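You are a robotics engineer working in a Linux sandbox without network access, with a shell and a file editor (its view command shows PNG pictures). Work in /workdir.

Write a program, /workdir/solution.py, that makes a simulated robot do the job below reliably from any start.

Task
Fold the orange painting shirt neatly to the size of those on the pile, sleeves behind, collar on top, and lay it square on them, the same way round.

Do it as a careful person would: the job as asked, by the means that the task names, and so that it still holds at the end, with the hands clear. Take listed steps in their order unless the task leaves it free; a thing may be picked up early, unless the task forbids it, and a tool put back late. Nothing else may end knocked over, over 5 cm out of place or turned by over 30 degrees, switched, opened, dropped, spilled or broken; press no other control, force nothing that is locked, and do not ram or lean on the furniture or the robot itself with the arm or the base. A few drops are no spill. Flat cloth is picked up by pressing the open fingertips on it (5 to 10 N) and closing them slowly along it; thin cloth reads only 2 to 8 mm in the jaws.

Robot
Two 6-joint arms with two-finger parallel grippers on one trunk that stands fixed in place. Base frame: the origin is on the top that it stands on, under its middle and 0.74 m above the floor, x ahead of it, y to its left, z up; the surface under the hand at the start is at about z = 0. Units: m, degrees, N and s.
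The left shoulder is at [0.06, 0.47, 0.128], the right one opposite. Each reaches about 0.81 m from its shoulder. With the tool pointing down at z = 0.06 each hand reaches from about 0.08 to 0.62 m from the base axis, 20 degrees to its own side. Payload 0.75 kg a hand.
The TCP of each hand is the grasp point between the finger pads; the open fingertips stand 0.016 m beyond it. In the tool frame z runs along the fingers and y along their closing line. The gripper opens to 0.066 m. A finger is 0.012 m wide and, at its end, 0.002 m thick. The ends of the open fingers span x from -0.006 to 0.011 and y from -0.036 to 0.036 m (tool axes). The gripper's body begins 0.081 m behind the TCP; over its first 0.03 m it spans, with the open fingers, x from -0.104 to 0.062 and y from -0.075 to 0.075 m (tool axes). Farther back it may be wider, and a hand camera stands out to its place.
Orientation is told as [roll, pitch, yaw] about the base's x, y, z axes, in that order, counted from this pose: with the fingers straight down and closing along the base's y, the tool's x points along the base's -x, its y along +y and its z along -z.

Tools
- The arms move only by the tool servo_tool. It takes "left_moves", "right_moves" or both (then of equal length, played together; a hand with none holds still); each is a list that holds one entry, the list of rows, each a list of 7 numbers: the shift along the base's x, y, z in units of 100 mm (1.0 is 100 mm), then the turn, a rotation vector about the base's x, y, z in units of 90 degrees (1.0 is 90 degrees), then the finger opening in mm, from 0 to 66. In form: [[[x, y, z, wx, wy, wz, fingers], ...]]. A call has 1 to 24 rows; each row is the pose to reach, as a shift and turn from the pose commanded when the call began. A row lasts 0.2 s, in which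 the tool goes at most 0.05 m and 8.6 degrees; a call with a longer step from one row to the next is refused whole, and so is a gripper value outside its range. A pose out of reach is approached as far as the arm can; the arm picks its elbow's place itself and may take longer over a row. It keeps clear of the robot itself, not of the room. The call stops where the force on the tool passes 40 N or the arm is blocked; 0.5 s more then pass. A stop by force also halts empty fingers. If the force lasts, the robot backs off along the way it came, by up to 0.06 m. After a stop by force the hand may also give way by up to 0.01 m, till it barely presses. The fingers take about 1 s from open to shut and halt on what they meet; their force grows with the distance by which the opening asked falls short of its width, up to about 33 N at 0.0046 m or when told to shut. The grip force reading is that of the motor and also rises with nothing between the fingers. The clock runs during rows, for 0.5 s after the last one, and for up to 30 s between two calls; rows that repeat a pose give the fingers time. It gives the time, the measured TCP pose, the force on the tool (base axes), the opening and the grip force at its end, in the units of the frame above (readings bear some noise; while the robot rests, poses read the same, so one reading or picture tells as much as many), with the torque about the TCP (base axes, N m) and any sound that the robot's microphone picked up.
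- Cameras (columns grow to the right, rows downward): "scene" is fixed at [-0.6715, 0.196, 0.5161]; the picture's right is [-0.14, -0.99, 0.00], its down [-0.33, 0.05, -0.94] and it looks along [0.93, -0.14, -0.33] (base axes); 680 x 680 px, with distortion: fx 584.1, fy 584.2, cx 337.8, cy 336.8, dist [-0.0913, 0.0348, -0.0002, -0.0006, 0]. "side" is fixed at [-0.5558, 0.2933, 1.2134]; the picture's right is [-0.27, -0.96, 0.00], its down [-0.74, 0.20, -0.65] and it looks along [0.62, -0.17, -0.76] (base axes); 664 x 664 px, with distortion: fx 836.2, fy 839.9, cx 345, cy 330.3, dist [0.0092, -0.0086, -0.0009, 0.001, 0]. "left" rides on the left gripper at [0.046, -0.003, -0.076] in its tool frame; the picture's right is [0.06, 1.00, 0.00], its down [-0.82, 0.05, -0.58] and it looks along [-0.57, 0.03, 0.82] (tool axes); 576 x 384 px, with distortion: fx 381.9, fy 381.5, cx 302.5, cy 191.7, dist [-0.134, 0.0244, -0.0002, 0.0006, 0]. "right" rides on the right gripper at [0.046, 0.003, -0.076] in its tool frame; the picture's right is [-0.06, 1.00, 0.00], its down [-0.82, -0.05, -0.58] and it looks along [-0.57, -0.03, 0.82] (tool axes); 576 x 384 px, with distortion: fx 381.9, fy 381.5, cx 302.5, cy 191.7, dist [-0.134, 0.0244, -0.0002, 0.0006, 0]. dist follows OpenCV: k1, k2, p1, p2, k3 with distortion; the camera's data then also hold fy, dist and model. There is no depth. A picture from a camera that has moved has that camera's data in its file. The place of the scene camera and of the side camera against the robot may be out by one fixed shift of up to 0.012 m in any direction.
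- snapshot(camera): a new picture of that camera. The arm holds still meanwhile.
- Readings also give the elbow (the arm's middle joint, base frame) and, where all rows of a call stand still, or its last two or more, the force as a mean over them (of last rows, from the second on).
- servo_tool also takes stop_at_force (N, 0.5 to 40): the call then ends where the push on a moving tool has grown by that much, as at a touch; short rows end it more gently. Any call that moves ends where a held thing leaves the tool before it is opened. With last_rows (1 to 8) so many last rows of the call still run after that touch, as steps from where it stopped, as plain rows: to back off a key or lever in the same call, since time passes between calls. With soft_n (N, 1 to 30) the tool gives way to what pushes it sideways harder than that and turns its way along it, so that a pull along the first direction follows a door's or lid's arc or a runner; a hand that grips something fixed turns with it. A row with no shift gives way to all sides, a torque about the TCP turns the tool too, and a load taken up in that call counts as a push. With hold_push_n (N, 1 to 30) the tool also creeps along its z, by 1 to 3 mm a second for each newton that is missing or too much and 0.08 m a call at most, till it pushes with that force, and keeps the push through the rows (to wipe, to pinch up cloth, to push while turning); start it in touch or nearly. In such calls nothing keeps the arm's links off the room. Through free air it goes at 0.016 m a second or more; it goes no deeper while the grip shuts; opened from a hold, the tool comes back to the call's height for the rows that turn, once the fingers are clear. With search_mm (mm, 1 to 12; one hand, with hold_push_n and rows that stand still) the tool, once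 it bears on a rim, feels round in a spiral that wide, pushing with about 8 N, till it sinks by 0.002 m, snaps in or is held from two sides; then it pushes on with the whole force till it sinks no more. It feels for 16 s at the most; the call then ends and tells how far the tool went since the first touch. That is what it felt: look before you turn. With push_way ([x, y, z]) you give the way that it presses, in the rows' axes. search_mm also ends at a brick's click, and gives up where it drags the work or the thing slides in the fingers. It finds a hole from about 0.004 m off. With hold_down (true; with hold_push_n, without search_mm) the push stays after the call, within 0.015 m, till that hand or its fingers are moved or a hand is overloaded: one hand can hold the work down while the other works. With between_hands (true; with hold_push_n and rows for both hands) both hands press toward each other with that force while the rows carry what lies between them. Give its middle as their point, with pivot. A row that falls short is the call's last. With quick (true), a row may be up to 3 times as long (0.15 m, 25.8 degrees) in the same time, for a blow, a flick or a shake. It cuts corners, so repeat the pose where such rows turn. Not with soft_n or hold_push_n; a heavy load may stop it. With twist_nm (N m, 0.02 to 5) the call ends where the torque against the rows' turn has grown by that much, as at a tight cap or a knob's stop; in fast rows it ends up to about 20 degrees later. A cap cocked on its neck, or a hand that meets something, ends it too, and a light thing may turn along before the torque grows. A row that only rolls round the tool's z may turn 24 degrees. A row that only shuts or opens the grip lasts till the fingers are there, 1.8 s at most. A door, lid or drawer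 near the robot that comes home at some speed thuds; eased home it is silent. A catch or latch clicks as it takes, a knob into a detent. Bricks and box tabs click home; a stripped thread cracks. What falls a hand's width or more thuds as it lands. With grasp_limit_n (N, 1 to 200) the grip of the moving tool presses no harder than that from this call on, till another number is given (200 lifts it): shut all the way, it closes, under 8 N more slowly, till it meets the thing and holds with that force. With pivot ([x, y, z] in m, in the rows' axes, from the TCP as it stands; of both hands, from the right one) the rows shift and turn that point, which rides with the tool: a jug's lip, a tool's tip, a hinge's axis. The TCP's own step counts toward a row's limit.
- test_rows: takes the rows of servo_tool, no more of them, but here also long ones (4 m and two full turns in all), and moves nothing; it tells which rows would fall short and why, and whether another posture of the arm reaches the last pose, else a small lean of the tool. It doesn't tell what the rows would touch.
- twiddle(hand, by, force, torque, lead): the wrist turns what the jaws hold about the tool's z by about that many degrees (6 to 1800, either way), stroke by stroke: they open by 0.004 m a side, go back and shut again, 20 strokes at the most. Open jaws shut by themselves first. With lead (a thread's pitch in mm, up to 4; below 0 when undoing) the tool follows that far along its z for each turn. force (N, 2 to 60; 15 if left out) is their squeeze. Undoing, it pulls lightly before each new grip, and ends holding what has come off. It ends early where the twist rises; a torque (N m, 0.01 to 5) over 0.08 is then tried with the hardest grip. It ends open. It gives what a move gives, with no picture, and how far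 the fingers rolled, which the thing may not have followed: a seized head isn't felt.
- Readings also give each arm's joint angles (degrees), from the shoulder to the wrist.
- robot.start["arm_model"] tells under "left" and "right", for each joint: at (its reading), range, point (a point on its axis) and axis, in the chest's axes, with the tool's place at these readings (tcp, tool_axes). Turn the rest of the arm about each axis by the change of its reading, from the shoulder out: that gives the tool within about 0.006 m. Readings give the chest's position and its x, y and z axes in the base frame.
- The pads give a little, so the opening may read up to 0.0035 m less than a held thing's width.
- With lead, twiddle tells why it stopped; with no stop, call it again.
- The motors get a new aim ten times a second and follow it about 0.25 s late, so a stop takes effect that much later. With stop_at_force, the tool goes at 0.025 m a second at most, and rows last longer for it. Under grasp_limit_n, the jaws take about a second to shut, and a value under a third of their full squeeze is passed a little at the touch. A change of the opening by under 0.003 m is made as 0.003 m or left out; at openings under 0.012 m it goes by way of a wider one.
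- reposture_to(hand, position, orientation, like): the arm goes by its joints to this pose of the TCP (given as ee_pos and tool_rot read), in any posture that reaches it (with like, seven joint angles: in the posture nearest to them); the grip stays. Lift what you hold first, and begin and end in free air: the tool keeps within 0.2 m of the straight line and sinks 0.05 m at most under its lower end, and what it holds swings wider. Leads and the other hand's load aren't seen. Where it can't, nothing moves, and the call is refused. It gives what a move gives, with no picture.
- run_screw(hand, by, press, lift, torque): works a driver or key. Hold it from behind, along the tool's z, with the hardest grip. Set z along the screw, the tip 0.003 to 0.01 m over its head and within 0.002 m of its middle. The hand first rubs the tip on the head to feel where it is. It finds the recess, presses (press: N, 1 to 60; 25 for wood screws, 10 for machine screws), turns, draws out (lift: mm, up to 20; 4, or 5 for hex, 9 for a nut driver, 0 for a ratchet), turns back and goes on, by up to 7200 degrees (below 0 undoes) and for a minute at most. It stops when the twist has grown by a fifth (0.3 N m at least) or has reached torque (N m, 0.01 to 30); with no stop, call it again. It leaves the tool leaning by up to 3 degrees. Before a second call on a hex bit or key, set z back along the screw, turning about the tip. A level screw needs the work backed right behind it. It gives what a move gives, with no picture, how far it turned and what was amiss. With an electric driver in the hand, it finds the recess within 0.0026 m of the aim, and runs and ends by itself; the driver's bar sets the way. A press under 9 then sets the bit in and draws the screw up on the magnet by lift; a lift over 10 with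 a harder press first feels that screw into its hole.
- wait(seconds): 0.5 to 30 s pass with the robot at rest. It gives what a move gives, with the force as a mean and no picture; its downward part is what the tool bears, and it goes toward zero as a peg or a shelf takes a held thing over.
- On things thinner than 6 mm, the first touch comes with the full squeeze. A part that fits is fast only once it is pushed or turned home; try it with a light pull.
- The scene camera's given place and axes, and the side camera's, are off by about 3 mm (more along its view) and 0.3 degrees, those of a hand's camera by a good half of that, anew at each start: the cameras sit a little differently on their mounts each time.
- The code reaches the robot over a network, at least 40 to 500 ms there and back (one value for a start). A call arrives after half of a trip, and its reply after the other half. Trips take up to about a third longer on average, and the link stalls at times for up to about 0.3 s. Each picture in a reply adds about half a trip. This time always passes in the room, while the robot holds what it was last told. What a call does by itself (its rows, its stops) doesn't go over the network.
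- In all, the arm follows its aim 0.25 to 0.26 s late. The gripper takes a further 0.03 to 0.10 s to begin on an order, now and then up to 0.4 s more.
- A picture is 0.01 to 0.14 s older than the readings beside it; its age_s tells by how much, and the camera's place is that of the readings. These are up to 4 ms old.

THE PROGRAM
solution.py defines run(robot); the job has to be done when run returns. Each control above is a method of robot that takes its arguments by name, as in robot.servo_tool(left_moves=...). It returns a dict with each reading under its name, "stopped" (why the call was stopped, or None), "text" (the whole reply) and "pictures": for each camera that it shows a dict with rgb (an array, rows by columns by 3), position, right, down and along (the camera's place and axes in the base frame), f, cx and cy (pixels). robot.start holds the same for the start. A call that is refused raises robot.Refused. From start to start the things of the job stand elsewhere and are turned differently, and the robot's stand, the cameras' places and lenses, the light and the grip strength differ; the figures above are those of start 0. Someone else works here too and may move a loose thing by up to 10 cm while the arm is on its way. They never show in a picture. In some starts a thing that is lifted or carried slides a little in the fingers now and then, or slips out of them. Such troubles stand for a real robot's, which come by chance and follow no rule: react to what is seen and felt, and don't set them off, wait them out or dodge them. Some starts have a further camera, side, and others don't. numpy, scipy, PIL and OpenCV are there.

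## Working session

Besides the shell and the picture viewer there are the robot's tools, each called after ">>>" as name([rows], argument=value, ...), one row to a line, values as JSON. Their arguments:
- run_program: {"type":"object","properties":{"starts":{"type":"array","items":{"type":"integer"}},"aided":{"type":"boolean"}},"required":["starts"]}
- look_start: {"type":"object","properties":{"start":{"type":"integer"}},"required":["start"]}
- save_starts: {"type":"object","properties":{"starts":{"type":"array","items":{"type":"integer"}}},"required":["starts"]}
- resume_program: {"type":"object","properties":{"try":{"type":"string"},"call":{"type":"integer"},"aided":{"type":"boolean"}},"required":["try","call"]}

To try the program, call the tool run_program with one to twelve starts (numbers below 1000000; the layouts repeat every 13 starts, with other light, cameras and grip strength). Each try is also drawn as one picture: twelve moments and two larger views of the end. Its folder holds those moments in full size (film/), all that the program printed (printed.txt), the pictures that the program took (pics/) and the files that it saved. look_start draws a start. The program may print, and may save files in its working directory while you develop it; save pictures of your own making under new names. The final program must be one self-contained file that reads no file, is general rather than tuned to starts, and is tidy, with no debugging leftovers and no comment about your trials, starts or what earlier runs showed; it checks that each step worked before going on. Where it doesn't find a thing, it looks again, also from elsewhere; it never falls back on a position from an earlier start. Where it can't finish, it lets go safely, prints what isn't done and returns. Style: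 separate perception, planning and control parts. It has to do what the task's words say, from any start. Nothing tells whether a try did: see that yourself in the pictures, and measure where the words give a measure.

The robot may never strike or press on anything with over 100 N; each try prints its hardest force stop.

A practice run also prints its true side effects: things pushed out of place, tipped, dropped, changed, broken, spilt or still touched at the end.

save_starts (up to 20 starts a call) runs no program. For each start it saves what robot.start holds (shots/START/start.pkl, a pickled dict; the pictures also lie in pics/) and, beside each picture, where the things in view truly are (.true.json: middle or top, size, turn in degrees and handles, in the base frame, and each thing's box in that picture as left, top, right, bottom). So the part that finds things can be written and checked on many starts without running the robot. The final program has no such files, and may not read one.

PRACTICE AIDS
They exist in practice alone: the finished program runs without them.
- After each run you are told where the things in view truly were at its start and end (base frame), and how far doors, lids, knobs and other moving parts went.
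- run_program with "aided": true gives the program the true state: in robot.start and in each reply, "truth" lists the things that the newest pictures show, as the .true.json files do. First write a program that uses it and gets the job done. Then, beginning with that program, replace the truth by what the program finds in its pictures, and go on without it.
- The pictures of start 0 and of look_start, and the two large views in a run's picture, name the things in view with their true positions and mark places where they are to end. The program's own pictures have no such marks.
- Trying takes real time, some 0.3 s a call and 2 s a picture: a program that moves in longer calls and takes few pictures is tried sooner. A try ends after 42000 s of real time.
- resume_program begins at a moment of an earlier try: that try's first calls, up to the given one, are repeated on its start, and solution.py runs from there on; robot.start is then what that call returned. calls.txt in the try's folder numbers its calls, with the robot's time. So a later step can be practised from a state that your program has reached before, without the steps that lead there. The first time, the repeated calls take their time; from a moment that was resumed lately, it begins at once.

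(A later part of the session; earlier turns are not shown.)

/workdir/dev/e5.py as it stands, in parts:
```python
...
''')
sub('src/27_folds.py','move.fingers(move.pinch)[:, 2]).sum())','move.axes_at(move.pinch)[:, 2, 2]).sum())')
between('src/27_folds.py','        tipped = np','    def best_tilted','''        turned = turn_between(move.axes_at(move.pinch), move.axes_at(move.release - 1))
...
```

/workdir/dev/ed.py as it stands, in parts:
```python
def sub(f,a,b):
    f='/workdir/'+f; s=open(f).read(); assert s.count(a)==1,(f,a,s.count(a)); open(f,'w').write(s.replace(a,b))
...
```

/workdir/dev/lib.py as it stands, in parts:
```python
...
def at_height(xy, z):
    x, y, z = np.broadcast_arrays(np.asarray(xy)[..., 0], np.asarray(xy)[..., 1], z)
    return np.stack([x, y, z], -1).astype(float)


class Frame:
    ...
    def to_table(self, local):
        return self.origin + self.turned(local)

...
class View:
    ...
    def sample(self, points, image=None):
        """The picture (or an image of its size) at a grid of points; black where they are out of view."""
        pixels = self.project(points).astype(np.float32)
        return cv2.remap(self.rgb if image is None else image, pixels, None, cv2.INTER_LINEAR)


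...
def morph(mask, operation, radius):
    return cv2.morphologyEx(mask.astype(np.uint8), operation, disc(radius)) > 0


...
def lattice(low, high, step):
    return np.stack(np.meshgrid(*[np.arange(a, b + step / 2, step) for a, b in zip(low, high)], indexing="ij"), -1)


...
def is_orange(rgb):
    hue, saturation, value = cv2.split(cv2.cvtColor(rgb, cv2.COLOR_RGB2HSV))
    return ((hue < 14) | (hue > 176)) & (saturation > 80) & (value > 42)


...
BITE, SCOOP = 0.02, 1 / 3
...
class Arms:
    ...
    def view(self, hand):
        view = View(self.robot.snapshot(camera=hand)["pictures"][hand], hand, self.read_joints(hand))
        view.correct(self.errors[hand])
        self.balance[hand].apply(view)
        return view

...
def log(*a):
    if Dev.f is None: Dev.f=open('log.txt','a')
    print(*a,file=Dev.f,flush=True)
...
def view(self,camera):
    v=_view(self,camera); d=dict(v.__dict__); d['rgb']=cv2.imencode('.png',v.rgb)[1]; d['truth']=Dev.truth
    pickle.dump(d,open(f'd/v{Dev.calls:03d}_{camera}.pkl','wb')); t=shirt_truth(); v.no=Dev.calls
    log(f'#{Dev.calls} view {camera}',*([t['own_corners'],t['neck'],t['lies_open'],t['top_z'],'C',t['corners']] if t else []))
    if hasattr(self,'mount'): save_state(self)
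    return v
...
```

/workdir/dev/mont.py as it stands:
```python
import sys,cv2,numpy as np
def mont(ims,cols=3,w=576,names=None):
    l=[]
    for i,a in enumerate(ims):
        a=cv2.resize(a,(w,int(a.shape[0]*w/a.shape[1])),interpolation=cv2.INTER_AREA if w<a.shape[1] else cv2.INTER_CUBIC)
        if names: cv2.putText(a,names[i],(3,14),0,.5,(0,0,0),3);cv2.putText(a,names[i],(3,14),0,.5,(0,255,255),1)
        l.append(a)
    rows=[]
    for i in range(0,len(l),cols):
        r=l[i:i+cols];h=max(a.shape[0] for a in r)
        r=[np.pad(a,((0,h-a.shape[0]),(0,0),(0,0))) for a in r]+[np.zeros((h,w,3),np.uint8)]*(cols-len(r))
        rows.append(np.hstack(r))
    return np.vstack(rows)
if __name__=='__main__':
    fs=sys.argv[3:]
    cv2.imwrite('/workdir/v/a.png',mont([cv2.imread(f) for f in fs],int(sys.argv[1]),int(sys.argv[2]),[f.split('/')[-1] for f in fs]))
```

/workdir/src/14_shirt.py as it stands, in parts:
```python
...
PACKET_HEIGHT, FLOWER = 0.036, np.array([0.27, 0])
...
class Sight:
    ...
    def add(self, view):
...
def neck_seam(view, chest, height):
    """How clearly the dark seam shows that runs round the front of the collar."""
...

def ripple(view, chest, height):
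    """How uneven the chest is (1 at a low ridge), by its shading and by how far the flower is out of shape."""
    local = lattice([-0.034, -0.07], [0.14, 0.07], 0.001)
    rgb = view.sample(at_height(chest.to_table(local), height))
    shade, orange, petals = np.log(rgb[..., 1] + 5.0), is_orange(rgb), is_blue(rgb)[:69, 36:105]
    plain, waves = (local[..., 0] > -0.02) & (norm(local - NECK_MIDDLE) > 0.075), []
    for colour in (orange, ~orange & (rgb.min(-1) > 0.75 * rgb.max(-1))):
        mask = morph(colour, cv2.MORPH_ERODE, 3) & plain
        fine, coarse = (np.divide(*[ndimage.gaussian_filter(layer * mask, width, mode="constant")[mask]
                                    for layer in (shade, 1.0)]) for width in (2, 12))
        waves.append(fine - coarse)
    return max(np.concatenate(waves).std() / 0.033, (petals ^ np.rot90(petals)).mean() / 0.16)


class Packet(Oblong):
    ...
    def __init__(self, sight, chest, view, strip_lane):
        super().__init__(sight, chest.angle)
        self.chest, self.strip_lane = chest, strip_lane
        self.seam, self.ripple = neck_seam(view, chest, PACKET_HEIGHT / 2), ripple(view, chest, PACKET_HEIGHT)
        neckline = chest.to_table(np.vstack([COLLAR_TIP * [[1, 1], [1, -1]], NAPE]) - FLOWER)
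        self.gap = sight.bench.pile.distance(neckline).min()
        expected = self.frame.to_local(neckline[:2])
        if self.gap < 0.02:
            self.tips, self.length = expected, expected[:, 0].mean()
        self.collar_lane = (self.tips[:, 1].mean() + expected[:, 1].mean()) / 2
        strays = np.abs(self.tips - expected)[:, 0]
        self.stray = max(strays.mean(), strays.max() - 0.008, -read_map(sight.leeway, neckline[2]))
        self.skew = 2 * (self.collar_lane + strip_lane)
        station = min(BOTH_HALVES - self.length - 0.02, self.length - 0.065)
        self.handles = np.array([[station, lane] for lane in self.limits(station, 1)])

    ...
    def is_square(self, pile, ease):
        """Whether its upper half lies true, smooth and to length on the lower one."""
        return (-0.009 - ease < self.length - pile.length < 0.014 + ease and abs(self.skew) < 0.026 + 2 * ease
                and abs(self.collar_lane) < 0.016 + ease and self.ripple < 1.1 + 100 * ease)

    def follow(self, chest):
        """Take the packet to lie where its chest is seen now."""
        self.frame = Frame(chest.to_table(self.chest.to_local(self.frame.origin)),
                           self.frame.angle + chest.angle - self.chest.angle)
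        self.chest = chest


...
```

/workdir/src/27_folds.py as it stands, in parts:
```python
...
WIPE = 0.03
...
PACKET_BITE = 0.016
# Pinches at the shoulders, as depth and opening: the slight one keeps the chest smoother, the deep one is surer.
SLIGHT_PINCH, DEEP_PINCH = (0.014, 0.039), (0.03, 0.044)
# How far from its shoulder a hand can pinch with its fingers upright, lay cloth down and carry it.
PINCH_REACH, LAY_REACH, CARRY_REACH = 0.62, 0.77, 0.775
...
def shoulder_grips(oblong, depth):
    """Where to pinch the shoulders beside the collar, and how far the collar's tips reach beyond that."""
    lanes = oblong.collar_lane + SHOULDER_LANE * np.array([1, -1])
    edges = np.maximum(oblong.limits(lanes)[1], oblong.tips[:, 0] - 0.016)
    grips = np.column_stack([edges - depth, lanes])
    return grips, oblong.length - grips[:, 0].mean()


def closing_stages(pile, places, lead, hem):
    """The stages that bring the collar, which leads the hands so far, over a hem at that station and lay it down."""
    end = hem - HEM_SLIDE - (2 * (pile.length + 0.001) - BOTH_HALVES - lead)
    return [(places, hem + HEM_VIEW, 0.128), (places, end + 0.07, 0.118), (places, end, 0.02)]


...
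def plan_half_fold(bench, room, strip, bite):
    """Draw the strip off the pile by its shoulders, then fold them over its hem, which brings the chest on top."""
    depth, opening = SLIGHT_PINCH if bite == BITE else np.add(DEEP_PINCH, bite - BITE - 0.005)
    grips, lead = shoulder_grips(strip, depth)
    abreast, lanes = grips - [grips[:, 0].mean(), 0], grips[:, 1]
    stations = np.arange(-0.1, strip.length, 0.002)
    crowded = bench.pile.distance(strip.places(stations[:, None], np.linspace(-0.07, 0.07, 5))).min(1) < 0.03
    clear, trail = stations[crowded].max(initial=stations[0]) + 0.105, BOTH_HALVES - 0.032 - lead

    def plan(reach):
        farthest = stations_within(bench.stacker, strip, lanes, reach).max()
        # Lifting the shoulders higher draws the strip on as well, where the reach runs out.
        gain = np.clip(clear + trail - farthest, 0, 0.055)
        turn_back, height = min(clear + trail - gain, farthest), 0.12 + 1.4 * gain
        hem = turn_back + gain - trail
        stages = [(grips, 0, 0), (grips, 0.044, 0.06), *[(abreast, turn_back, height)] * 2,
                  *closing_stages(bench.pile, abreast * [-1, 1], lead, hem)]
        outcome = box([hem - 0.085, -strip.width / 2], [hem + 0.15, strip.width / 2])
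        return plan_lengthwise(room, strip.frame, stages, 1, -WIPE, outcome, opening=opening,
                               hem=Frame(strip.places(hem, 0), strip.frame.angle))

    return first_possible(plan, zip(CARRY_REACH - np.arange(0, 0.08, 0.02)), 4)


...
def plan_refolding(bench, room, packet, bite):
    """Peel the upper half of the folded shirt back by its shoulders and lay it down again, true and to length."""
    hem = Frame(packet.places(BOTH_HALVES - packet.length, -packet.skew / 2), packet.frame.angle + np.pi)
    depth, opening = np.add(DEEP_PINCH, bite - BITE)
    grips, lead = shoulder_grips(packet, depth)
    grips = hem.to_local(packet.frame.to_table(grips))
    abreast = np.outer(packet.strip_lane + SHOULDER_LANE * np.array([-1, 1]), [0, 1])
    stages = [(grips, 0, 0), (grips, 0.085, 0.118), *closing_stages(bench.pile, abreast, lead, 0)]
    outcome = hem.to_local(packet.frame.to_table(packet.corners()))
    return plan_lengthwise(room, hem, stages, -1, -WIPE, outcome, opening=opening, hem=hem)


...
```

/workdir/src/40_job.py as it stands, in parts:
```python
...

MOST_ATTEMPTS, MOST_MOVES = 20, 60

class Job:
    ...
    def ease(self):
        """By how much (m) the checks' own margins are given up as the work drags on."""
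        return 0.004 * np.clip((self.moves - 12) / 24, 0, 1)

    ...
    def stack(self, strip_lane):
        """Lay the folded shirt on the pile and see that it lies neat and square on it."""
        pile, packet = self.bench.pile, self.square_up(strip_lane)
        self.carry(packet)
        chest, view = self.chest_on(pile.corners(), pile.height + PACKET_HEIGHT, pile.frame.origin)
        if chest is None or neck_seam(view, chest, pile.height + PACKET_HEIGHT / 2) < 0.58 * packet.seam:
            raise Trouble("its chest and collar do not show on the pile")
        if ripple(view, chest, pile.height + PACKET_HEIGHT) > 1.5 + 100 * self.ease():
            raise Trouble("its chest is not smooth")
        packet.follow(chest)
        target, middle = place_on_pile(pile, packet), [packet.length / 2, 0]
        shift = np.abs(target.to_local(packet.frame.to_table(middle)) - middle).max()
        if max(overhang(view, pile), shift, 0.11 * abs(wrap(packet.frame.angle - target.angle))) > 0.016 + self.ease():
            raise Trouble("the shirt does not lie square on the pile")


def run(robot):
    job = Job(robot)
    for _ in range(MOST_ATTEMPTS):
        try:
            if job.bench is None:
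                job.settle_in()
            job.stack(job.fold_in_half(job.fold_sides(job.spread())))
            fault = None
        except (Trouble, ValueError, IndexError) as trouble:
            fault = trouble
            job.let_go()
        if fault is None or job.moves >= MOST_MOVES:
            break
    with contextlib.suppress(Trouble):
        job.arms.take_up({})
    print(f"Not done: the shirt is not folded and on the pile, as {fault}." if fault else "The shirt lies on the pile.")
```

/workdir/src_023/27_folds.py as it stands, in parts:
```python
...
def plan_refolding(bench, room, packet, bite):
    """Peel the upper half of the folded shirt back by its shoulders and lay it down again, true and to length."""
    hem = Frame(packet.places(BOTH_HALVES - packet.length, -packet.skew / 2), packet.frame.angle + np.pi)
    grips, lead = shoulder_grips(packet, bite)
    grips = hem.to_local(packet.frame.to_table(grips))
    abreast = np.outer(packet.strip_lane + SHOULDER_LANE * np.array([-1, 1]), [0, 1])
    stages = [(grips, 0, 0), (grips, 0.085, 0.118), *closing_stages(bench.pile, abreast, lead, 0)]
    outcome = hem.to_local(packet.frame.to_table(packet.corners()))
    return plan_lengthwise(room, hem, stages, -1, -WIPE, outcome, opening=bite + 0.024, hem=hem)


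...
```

```bash
cd /workdir; cat dev/hooks.py | cut -c1-260; cat dev/fakeall.sh dev/tr.sh dev/build.sh
```

```text
# ---------------- dev hooks
import pickle, time, os, re, traceback
np.set_printoptions(precision=4, suppress=True, linewidth=220)
class Dev:
    calls=0; truth=None; state={}; f=None; t0=time.time()
def log(*a):
    if Dev.f is None: Dev.f=open('log.txt','a')
    print(*a,file=Dev.f,flush=True)
def shirt_truth():
    return next((t for t in Dev.truth or [] if 'painting' in t['name']),None)
def start_no(): return int(re.search(r'start(\d+)',os.getcwd()).group(1))
class Proxy:
    def __init__(s,r): s.r=r; s.start=r.start; s.Refused=r.Refused; Dev.truth=r.start.get('truth')
    def __getattr__(s,n):
        def f(**k):
            o=getattr(s.r,n)(**k); Dev.calls+=1
            if o.get('truth') and any('painting' in t['name'] for t in o['truth']): Dev.truth=o['truth']
            return o
        return f
def save_state(arms):
    d={k:v for k,v in arms.__dict__.items() if k not in('robot','room')}; d['room']={**arms.room.__dict__,'pile':None}
    pickle.dump((d,Dev.state),open(f'd/st{Dev.calls:03d}.pkl','wb'))
def load_arms(robot,path):
    d,Dev.state=pickle.load(open(path,'rb')); a=Arms.__new__(Arms); a.__dict__.update(d); a.room=Room(); a.room.__dict__.update(d['room']); a.robot=robot
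    casts=d.get('balance',{}); a.balance={h:WhiteBalance() for h in HANDS}
    for h,c in casts.items(): a.balance[h].casts=c
    Dev.calls=int(re.search(r'st(\d+)\.pkl',path).group(1)); return a
_send,_view=Arms.send,Arms.view
def send(self,tracks,openings,quick):
    try: _send(self,tracks,openings,quick)
    finally:
        o=self.reply
        x=[l for l in o['text'].split('\n') if not l.startswith(('left_','right_','clock','chest','left joints','right joints'))]
        for h in tracks:
            log(f"#{Dev.calls} t={o['clock']:.1f} r={time.time()-Dev.t0:.0f} {h[0]} n={len(tracks[h])}{'q' if quick else ''} tip",self.tip(h).round(3),'err',((self.tip(h,True)-self.tip(h))*1e3).round(1),'q',np.degrees(self.posture[h]).round().astype(int),'F',o
        save_state(self)
def view(self,camera):
    v=_view(self,camera); d=dict(v.__dict__); d['rgb']=cv2.imencode('.png',v.rgb)[1]; d['truth']=Dev.truth
    pickle.dump(d,open(f'd/v{Dev.calls:03d}_{camera}.pkl','wb')); t=shirt_truth(); v.no=Dev.calls
    log(f'#{Dev.calls} view {camera}',*([t['own_corners'],t['neck'],t['lies_open'],t['top_z'],'C',t['corners']] if t else []))
    if hasattr(self,'mount'): save_state(self)
    return v
Arms.send,Arms.view=send,view
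def show(rgb,name,marks=(),polys=()):
    a=cv2.resize(rgb,None,fx=2,fy=2,interpolation=cv2.INTER_LINEAR)
    for p in polys: cv2.polylines(a,[np.int32(to_cells(p)[:,::-1]*2+1)],True,(0,255,0),1)
    for m in marks: cv2.circle(a,tuple(np.int32(to_cells(m)[::-1]*2+1).tolist()),4,(0,255,255),-1)
    cv2.imwrite(f'm{Dev.calls:03d}_{name}.jpg',a[::-1,::-1,::-1])
def lie_polys(lie):
    m=lie.depth(MAP_XY)>0
    P=lie.place(around(PATTERN,.004))
    for f in lie.folds: P=np.where(f.beyond(P)[:,None]>0,f.mirror(P),P)
    return [P]
def draw(rgb,marks=(),polys=(),cloth=None,half=.33,z=2):
    a=cv2.resize(rgb,None,fx=z,fy=z,interpolation=cv2.INTER_LINEAR)
    for p in polys: cv2.polylines(a,[np.int32(to_cells(p)[:,::-1]*z+z/2)],True,(0,255,0),1)
    for m in marks: cv2.circle(a,tuple(np.int32(to_cells(m)[::-1]*z+z/2).tolist()),4,(0,255,255),-1)
    if cloth is not None:
        P=MAP_XY[cloth]; c=np.int32(to_cells((P.min(0)+P.max(0))/2)*z); n=int(half/CELL*z)
        a=np.pad(a,((n,n),(n,n),(0,0)))[c[0]:c[0]+2*n,c[1]:c[1]+2*n]
    return np.ascontiguousarray(a[::-1,::-1,::-1])
os.makedirs('d',exist_ok=True) if 'runs' in os.getcwd() else None

def VAR(name,options,salt=0):
    """balanced choice by start number"""
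    import zlib
    k=STARTS.index(start_no()) if start_no() in STARTS else start_no()%12
    p=np.random.default_rng(zlib.crc32(name.encode())+salt).permutation(12); v=options[p[k]%len(options)]; log('VAR',name,v); return v
STARTS=[]; LIMIT=5400
class TimeUp(Exception): pass
def note(sight,name,lie=None,marks=(),polys=()):
    cv2.imwrite(f'm{Dev.calls:03d}_{name}.jpg',draw(sight.rgb,marks,(lie_polys(lie) if lie else [])+list(polys),sight.cloth))
    if lie: log('LIE',name,'misfit',round(lie.misfit(sight)*1e3,1),'lack',round(lie.lack(sight).max()*1e3),lie.frame.origin,round(np.degrees(lie.frame.angle)),'strain',lie.strain.round(3),'folds',len(lie.folds),'print',sight.petals.sum())
_look,_act,_settle,_lg=Job.survey,Job.act,Job.settle_in,Job.let_go
def look(self,*a,**k):
    s=_look(self,*a,**k); Dev.state.update(bench=self.bench,expected=self.expected,moves=self.moves); save_state(self.arms)
    pickle.dump(([v.no for v in s.views],s.height,pack_bench(self.bench)),open(f'd/look{Dev.calls:03d}.pkl','wb')); return s
def pack_bench(b): p=b.pile; return {**b.__dict__,'pile':(p.frame.origin,p.frame.angle,p.height,p.tail,p.width)}
def unpack_bench(d):
    b=Bench.__new__(Bench); b.__dict__.update(d); p=d['pile']; b.pile=Pile(Frame(*p[:2]),*p[2:]); return b
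def save_state(arms):
    d={k:v for k,v in arms.__dict__.items() if k not in('robot','room')}; d['room']={**arms.room.__dict__,'pile':None}
    st=dict(Dev.state); d['balance']={h:b.casts for h,b in arms.balance.items()}
    if 'bench' in st: st['bench']=pack_bench(st['bench'])
    pickle.dump((d,st),open(f'd/st{Dev.calls:03d}.pkl','wb'))
def pitches(m):
    out=f'cost {m.cost:.2f}'
    for i,(h,t) in enumerate(m.tracks.items()):
        A=tool_pose(h,t)[1]; out+=f' | {h[0]}'
        for r in (m.pinch,m.release-3,m.release):
            f=Frame([0,0],m.rows[r,i,3]); z=A[r,:,2]; l=f.to_local(z[:2]); s=np.sign(f.to_local(m.rows[r,1-i,:2]-m.rows[r,i,:2])[1])
            out+=f' (p{np.degrees(np.arcsin(l[0])):.0f} t{s*np.degrees(np.arctan2(l[1],-z[2])):.0f} w{np.degrees(wrap(bearing(A[r,:2,1])-np.pi/2-f.angle,np.pi)):.0f})'
    return out+' rel '+str(np.degrees(turn_between(m.axes_at(m.pinch),m.axes_at(m.release-1))*[1,-1,1]).round().astype(int).tolist()).replace(' ','')
_mi=Move.__init__
def mi(self,*a,**k):
    self.name=[f.name for f in traceback.extract_stack() if f.name.startswith('plan_')][0][5:]; self.waypoints=a[2]
    try: _mi(self,*a,**k)
    except Trouble as e: log('noplan',self.name,e); raise
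Move.__init__=mi
def co(self,move):
    if move is None: return _act(self,move)
    if time.time()-Dev.t0>LIMIT: raise TimeUp()
    log('MOVE',move.name,round(move.cost,2),len(move.rows),'from',move.waypoints[0][:,:3].round(3).tolist(),'to',move.waypoints[-1][:,:3].round(3).tolist())
    Dev.now=move
    if move.name=='carrying': log('PITCH',pitches(move))
    r=_act(self,move); log('held',r); Dev.now=None
    if r: Dev.last=move
    return r
Job.act=co
_fh=find_hem
def find_hem(views,pile,expected):
    r=_fh(views,pile,expected); t=shirt_truth()
    log('HEM',*((expected.to_local(r.origin).round(4),np.degrees(r.angle-expected.angle).round(1)) if r else [None]),'true',t and expected.to_local(np.array(t['own_corners'])[:2,:2]).ravel())
    if 'runs' in os.getcwd():
        xy=expected.to_table(lattice([-.12,-.2],[.2,.2],.001)); ims=[]
        for v in views:
            a=v.sample(at_height(xy,.008))[...,::-1].copy()
            for f,c in ((expected,(255,255,0)),(r,(0,255,0))):
                if f: cv2.polylines(a,[np.int32((expected.to_local(f.to_table([[.1,-.085],[0,-.085],[0,.085],[.1,.085]]))+[.12,.2])[:,::-1]*1000)],False,c,1)
            ims.append(a[::-1,::-1])
        cv2.imwrite(f'm{Dev.calls:03d}_hem.jpg',np.vstack(ims))
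        pickle.dump(([v.no for v in views],expected.origin,expected.angle,(pile.frame.origin,pile.frame.angle,pile.height,pile.tail,pile.width)),open(f'd/hem{Dev.calls:03d}.pkl','wb'))
    return r
def settle(self):
    _settle(self); b=self.bench; p=b.pile
    log('BENCH',b.back,b.front,b.walls,b.folder,p.corners().mean(0),np.degrees(p.frame.angle),p.height,p.tail,p.width,{h:np.degrees(e[:6]).round(1) for h,e in self.arms.errors.items()})
def lg(self): log('LETGO',traceback.format_exc().split('\n')[-2]); _lg(self)
Job.survey,Job.settle_in,Job.let_go=look,settle,lg
_pc=posture_costs
def posture_costs(hand,stroke,room,other):
    c,q=_pc(hand,stroke,room,other); bad=np.nonzero(~np.isfinite(c).any((1,2)))[0]
    if len(bad): log('blocked',hand,type(other).__name__,bad,stroke.points[bad[0]].round(3))
    return c,q

_ch=Unfolding.choose
def ch(self,sight,bite,lie,skip):
    F=find_flanks(sight); t=shirt_truth()
    def err(f):
        if not t: return -1
        C=np.array(t['own_corners'])[:,:2]; return round(1e3*min(max(norm(f.hem-C[i]),norm(f.cuff-C[j])) for i,j in((0,3),(1,2))))
    log('STATE',self.stage,'misfit',round(lie.misfit(sight)*1e3,1),'lack',round(lie.lack(sight).max()*1e3),'share',round(sight.share(),2),'print',sight.petals.sum(),'flanks',[(round(f.doubt*1e3),err(f)) for f in F[:3]])
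    marks=[];name='none'
    try:
        r=_ch(self,sight,bite,lie,skip)
        if r[1]: marks=r[1].waypoints[0][:,:2]; name=r[1].name[:4]
        return r
    finally:
        if 'runs' in os.getcwd(): note(sight,name+(f'{F[0].doubt*1e3:.0f}' if F else ''),None,marks,lie_polys(lie) if lie.misfit(sight)<.02 else [])
Unfolding.choose=ch
_pi=Arms.pinch
def pi(self,move,*a):
    try: return _pi(self,move,*a)
    finally:
        o=self.reply
        for h in move.hands: log(f"#{Dev.calls} t={o['clock']:.1f} PINCH {h[0]}",self.tip(h,True).round(4),'aim',self.tip(h).round(4),'F',o[h+'_wrist_force'],'w',round(o[h+'_grip_width']*1e3,1),o[h+'_finger_force'],o['stopped'] or '')
Arms.pinch=pi
def resumed(robot,run,n):
    job=Job.__new__(Job); job.arms=load_arms(Proxy(robot),f'/workdir/runs/{run:03d}_start{start_no()}/d/st{n:03d}.pkl')
    job.bench=unpack_bench(Dev.state['bench']); Dev.state['bench']=job.bench; job.arms.room.pile=job.bench.pile; job.expected=Dev.state['expected']; job.misses=0; job.moves=Dev.state.get('moves',0); job.stacked=False
    job.cameras={h:job.arms.view(h) for h in HANDS}; job.lookouts={h:Lookouts(v,Room()) for h,v in job.cameras.items()}
    return job
def closeup(v,c,ang,h,name):
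    cv2.imwrite(f'm{Dev.calls:03d}_{name}.jpg',v.sample(at_height(Frame(c,ang).to_table(lattice([-.17,-.17],[.17,.17],.0006)),h))[::-1,::-1,::-1])
def oblique(job,c,h,name):
    arms=job.arms
    for hand in HANDS:
        P=at_height(c,h); places=P+.27*unit(at_height(heading(np.arange(24)*np.pi/12),.6))
        q,pl,_=camera_postures(job.cameras[hand],places,unit(P-places),arms.room)
        pair={hand:q,OTHER[hand]:PARKED}; ok=(gap_between_arms(pair['left'],pair['right'])>.05)&((arm_balls(hand,q)[...,2]-BALL_RADII).min(-1)>.095)
        if not ok.any(): continue
        q=q[ok]; arms.take_up({hand:q[np.argmin(np.abs(q[:,5])+np.abs(q[:,3]))]}); cv2.imwrite(f'm{Dev.calls+1:03d}_{name}.jpg',arms.view(hand).rgb[...,::-1])

_isf=is_flat
def is_flat(sight,lie,ease=0):
    r=_isf(sight,lie,ease)
    if (r or lie.folds) and 'runs' in os.getcwd():
        note(sight,('side' if lie.folds else 'flat')+('' if r else 'BAD'),lie); log('halfwidths',[(-f.beyond(lie.place([[0,0],[.42,0]]))-FOLD_LOSS).round(3) for f in lie.folds])
    return r
def od(o): return f'{o.frame.origin.round(3)} {np.degrees(wrap(o.frame.angle)):.1f} L {o.length:.3f} W {o.width:.3f} bulge {o.bulge:.3f} tips {o.tips.ravel()} widths {np.diff(o.limits([.02,o.length/2,o.length-.05],1),axis=0)[0]}'
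_pt,_ph,_il,_oh,_st=plan_towing,plan_half_fold,Packet.is_sound,overhang,Job.stack
def plan_towing(b,r,s,*a): log('STRIP',od(s)); return _pt(b,r,s,*a)
def plan_half_fold(b,r,s,*a):
    log('TOWED',od(s))
    if 'runs' in os.getcwd(): note(s.sight,'towed',polys=[s.frame.to_table(s.corners())])
    return _ph(b,r,s,*a)
def il(s,pile,ease):
    r=_il(s,pile,ease); Dev.packet=s; t=shirt_truth()
    log('PACKET',r,s.is_square(pile,ease),od(s),'flower',s.frame.to_local(s.chest.origin),'ang',np.degrees(wrap(s.chest.angle-s.frame.angle)).round(1),f'skew {s.skew:.3f} stray {s.stray:.3f} gap {pile.distance(s.frame.to_table(s.tips)).min():.3f}',t and s.fram
    if 'runs' in os.getcwd(): closeup(s.sight.views[0],s.frame.to_table([.115,0]),s.frame.angle,.018,('packet' if r else 'BAD')+f'{s.length*1e3:.0f}s{s.skew*1e3:.0f}')
    return r
Packet.is_sound=il
def overhang(v,pile):
    r=_oh(v,pile); c=find_chest(v,pile.height+PACKET_HEIGHT,pile.frame.origin); f=Dev.packet.frame; T=place_on_pile(pile,Dev.packet)
    log('TOP overhang',round(r,3),'shift',T.to_local(f.to_table([.11,0]))-[.11,0],'turn',np.degrees(wrap(f.angle-T.angle)).round(1),'gaps',np.abs(pile.frame.to_local(f.to_table(Dev.packet.corners()))-pile.frame.to_local(pile.corners())).max().round(3))
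    closeup(v,pile.corners().mean(0),pile.frame.angle,pile.height+.02,'piled'); return r
_run=run
def run(robot):
    try: _run(Proxy(robot))
    except TimeUp: print('dev time limit')
#!/bin/bash
export OMP_NUM_THREADS=1 OPENBLAS_NUM_THREADS=1
cd /workdir; echo ${@:-0 1 2 3 4 5 6 7 8 9 10 11 12} | xargs -n1 -P2 python3 dev/fake.py 2>&1 | tail -40 | tr '\n' ';' | sed 's/; /\n /g'; echo
#!/bin/bash
cd /workdir/dev; export OMP_NUM_THREADS=1 OPENBLAS_NUM_THREADS=1; (./py t_reach.py 0 1 2 3 4 5 6 > /tmp/a.txt 2>&1 & ./py t_reach.py 7 8 9 10 11 12 > /tmp/b.txt 2>&1; wait); cat /tmp/a.txt /tmp/b.txt | sed 's/tilt/t/g; s/ tw-\?[0-3]\b//g; s/cost //; s/ n [0-9]*//; s/ 0\./ ./g; s/r0\././g' | tr -d '\n' | sed 's/\([0-9]* lay\)/\n\1/g'; echo
#!/bin/bash
cd /workdir
if [ $# = 0 ]; then cat src/*.py > solution.py; else cat src/*.py dev/hooks.py "$@" > solution.py; fi
cat src/*.py dev/hooks.py > dev/lib.py
python3 -m py_compile solution.py && echo built; date
```

```bash
cd /workdir/dev; cat > /tmp/e1.py <<'EOF'
from ed import *
sub('src/27_folds.py','''# Pinches at the shoulders, as depth and opening: the slight one keeps the chest smoother, the deep one is surer.
SLIGHT_PINCH, DEEP_PINCH = (0.014, 0.039), (0.03, 0.044)
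''','')
sub('src/27_folds.py','''    depth, opening = SLIGHT_PINCH if bite == BITE else np.add(DEEP_PINCH, bite - BITE - 0.005)
    grips, lead = shoulder_grips(strip, depth)
''','''    grips, lead = shoulder_grips(strip, 2 * bite - BITE)
''')
sub('src/27_folds.py','''1, -WIPE, outcome, opening=opening,
                               hem=''','''1, -WIPE, outcome, opening=bite + 0.019,
                               hem=''')
sub('src/27_folds.py','''    depth, opening = np.add(DEEP_PINCH, bite - BITE)
    grips, lead = shoulder_grips(packet, depth)
''','''    grips, lead = shoulder_grips(packet, bite + 0.01)
''')
sub('src/27_folds.py','outcome, opening=opening, hem=hem)','outcome, opening=bite + 0.024, hem=hem)')
sub('src/27_folds.py','(pile.length + 0.001)','(pile.length - 0.004)')
sub('src/14_shirt.py','(-0.009 - ease < self.length - pile.length < 0.014 + ease','(-0.013 - ease < self.length - pile.length < 0.006 + ease')
sub('src/14_shirt.py','''def ripple(view''','''def neck_shadow(view, chest, height):
    """How much darker than the chest the back of the collar is, as it gets when it rolls under."""
    local = lattice([0.07, -0.06], [0.175, 0.06], 0.001)
    rgb = view.sample(at_height(chest.to_table(local), height))
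    shade, cloth = cv2.GaussianBlur(np.log(rgb[..., 1] + 5.0), (0, 0), 1.5), morph(is_orange(rgb), cv2.MORPH_ERODE, 2)
    front, back = cloth & (local[..., 0] < 0.11), cloth & (local[..., 0] > 0.135) & (np.abs(local[..., 1]) < 0.04)
    return np.median(shade[front]) - np.percentile(shade[back], 15) if min(front.sum(), back.sum()) > 20 else 0.0


def ripple(view''')
sub('src/14_shirt.py','''        self.seam, self.ripple = neck_seam(view, chest, PACKET_HEIGHT / 2), ripple(view, chest, PACKET_HEIGHT)
''','''        self.seam, self.shadow = (measure(view, chest, PACKET_HEIGHT / 2) for measure in (neck_seam, neck_shadow))
        self.ripple = ripple(view, chest, PACKET_HEIGHT)
''')
sub('src/14_shirt.py','''    def follow(self, chest):''','''    def collar_kept(self, view, chest, floor):
        """How well (1 if fully) the collar still shows now that the packet lies on a floor of this height."""
        seam, shadow = (measure(view, chest, floor + PACKET_HEIGHT / 2) for measure in (neck_seam, neck_shadow))
        return seam / self.seam - (shadow - self.shadow)

    def follow(self, chest):''')
sub('src/40_job.py','neck_seam(view, chest, pile.height + PACKET_HEIGHT / 2) < 0.58 * packet.seam','packet.collar_kept(view, chest, pile.height) < 0.85 - 60 * self.ease()')
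sub('src/40_job.py','MOST_ATTEMPTS, MOST_MOVES = 20, 60','''MOST_ATTEMPTS, MOST_MOVES = 30, 100
# A shirt on the pile is not taken off again unless so many moves are left.
MOVES_TO_REDO = 25''')
sub('src/40_job.py','(self.moves - 12) / 24','(self.moves - 16) / 44')
sub('src/40_job.py','job.moves >= MOST_MOVES:','job.moves >= MOST_MOVES - MOVES_TO_REDO * job.stacked:')
EOF
cp /tmp/e1.py e1.py; ./py e1.py; ./build.sh; cat py; cat seq.py | cut -c1-200; ./py seq.py 26 9 210 103
```

```text
built
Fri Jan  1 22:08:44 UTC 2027
#!/bin/bash
rm -f /workdir/v/a.png; PYTHONPATH=$PYTHONPATH:/workdir/dev exec python3 "$@"
import sys,glob,cv2,numpy as np
sys.path.insert(0,'/workdir/dev')
from mont import mont
run=int(sys.argv[1]); cols=int(sys.argv[2]); w=int(sys.argv[3]); out=[]
for k in sys.argv[4:]:
    fs=sorted(glob.glob(f'/workdir/runs/{run:03d}_start{k}/m*.jpg'))
    if fs: out.append(mont([cv2.imread(f) for f in fs],cols,w,[k+':'+f.split('/')[-1][1:-4] for f in fs]))
cv2.imwrite('/workdir/v/a.png',np.vstack(out))
```

View /workdir/v/a.png

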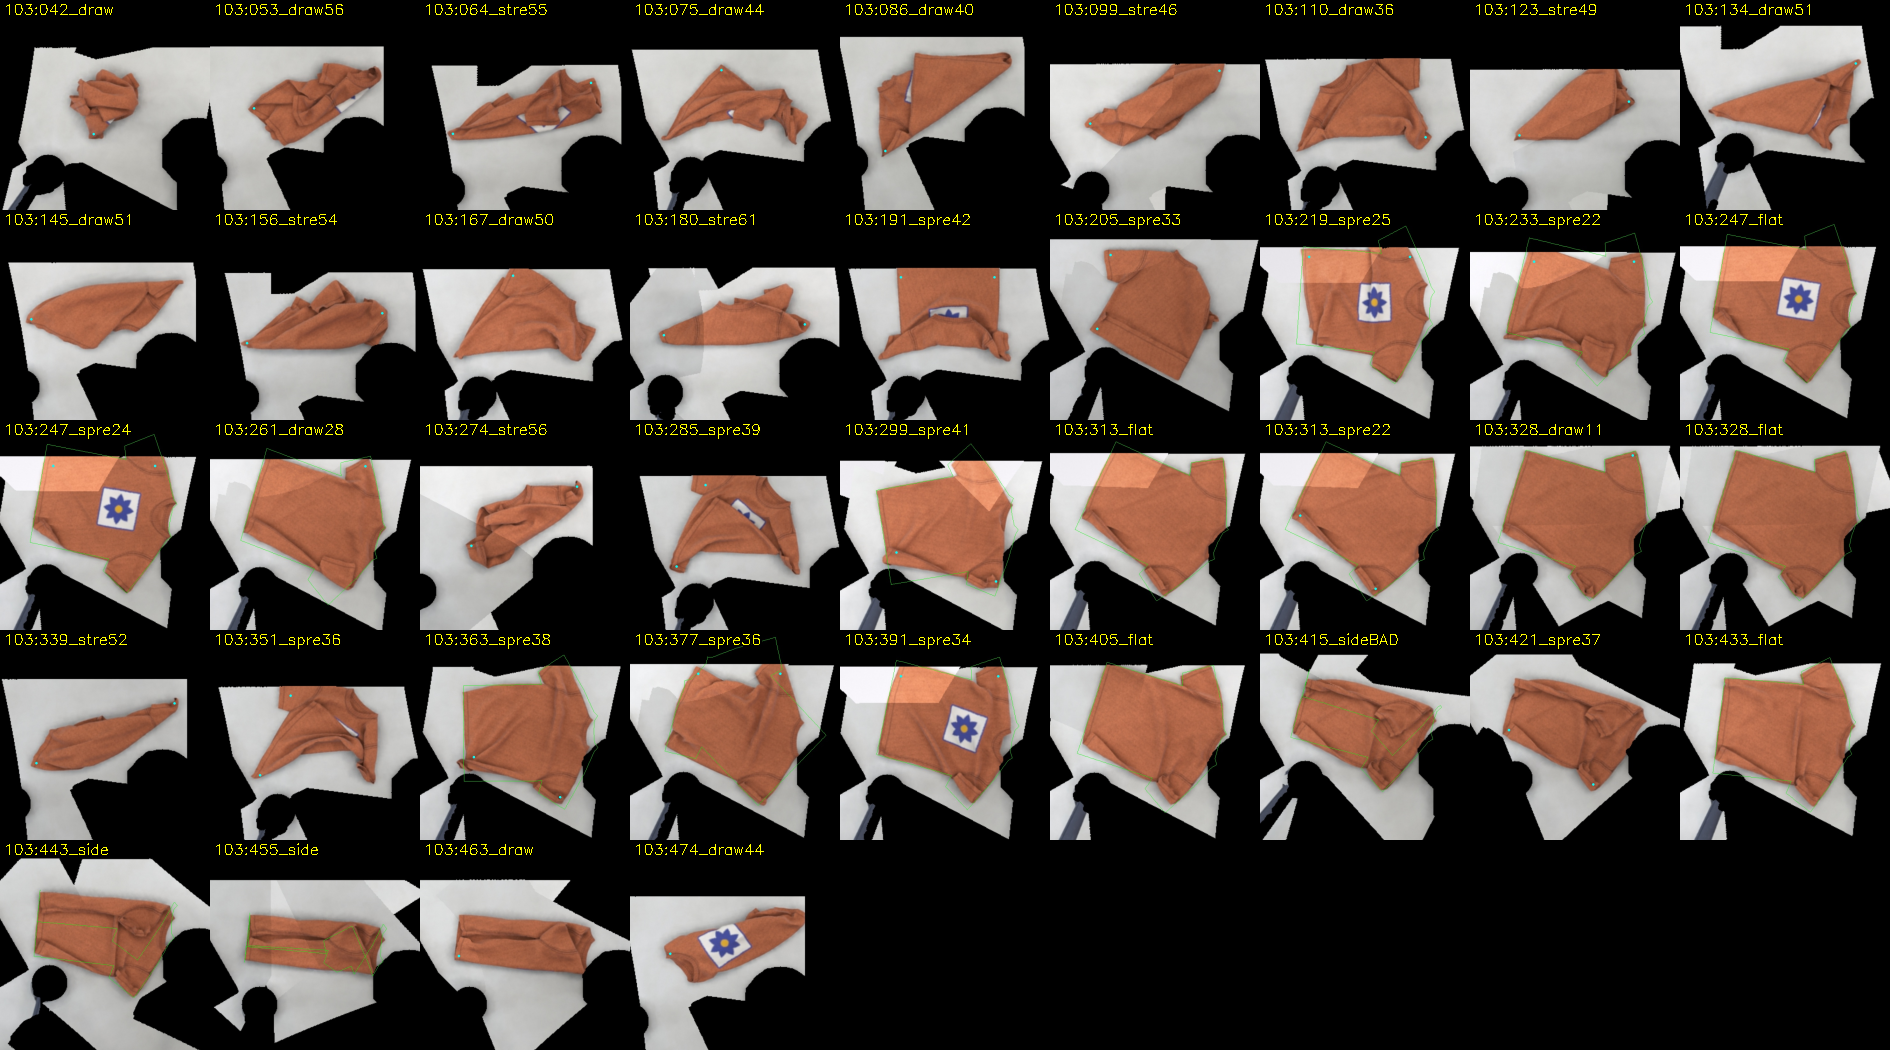

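```bash
cd /workdir; grep -E '^(LIE|LETGO|STATE|halfw|STRIP)' runs/026_start103/log.txt | sed -n '20,60p' | cut -c1-170; cd dev; ./py seq.py 26 9 210 96
```

```text
halfwidths []
STATE laid misfit 15.6 lack 68 share 0.83 print 0 flanks [(28, 16), (48, 78), (54, 377)]
STATE hung by a corner misfit 39.1 lack 169 share 0.34 print 0 flanks [(56, 152), (56, 141), (57, 42)]
STATE opened misfit 31.1 lack 120 share 0.55 print 37 flanks [(39, 45), (49, 35), (50, 350)]
STATE laid misfit 16.6 lack 43 share 0.81 print 0 flanks [(41, 55), (45, 43), (51, 55)]
STATE laid again misfit 9.7 lack 42 share 0.9 print 0 flanks [(22, 32), (35, 36), (55, 253)]
LIE flat misfit 9.7 lack 42 [ 0.2927 -0.002 ] 245 strain [-0.008 -0.017 -0.   ] folds 0 print 0
halfwidths []
STATE laid again misfit 6.9 lack 35 share 0.94 print 0 flanks [(11, 12), (33, 28), (54, 464)]
LIE flat misfit 6.9 lack 35 [0.2345 0.0258] 253 strain [-0.002 -0.019  0.009] folds 0 print 0
halfwidths []
STATE hung by a corner misfit 39.0 lack 234 share 0.32 print 0 flanks [(52, 116), (61, 405), (68, 116)]
STATE opened misfit 32.6 lack 111 share 0.48 print 0 flanks [(36, 31), (48, 308), (49, 308)]
STATE laid misfit 16.1 lack 25 share 0.83 print 0 flanks [(38, 25), (44, 19), (47, 352)]
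STATE laid again misfit 18.0 lack 78 share 0.83 print 0 flanks [(36, 24), (38, 20), (48, 363)]
STATE laid misfit 13.0 lack 31 share 0.84 print 851 flanks [(34, 19), (41, 40), (42, 346)]
LIE flat misfit 11.0 lack 35 [0.2595 0.0067] 252 strain [-0.027 -0.027  0.004] folds 0 print 0
halfwidths []
LIE sideBAD misfit 8.4 lack 28 [0.2791 0.0042] 256 strain [-0.018 -0.001  0.024] folds 1 print 0
halfwidths [array([0.061, 0.051])]
LETGO <run_path>.Trouble: a side did not stay folded in
STATE opened misfit 32.1 lack 116 share 0.66 print 0 flanks [(37, 37), (59, 416), (61, 327)]
LIE flat misfit 10.3 lack 35 [0.1982 0.0347] 265 strain [-0.032 -0.025  0.03 ] folds 0 print 0
halfwidths []
LIE side misfit 6.2 lack 23 [0.2376 0.0349] 264 strain [-0.015 -0.    -0.015] folds 1 print 0
halfwidths [array([0.049, 0.055])]
LIE side misfit 3.3 lack 20 [0.2357 0.0357] 263 strain [-0.017 -0.    -0.006] folds 2 print 0
halfwidths [array([0.046, 0.06 ]), array([0.098, 0.095])]
LETGO <run_path>.Trouble: the sides are not folded to the pile's width
STATE opened misfit 42.3 lack 195 share 0.43 print 0 flanks []
STATE hung misfit 40.5 lack 147 share 0.27 print 979 flanks [(44, 114), (46, 114), (49, 132)]
```

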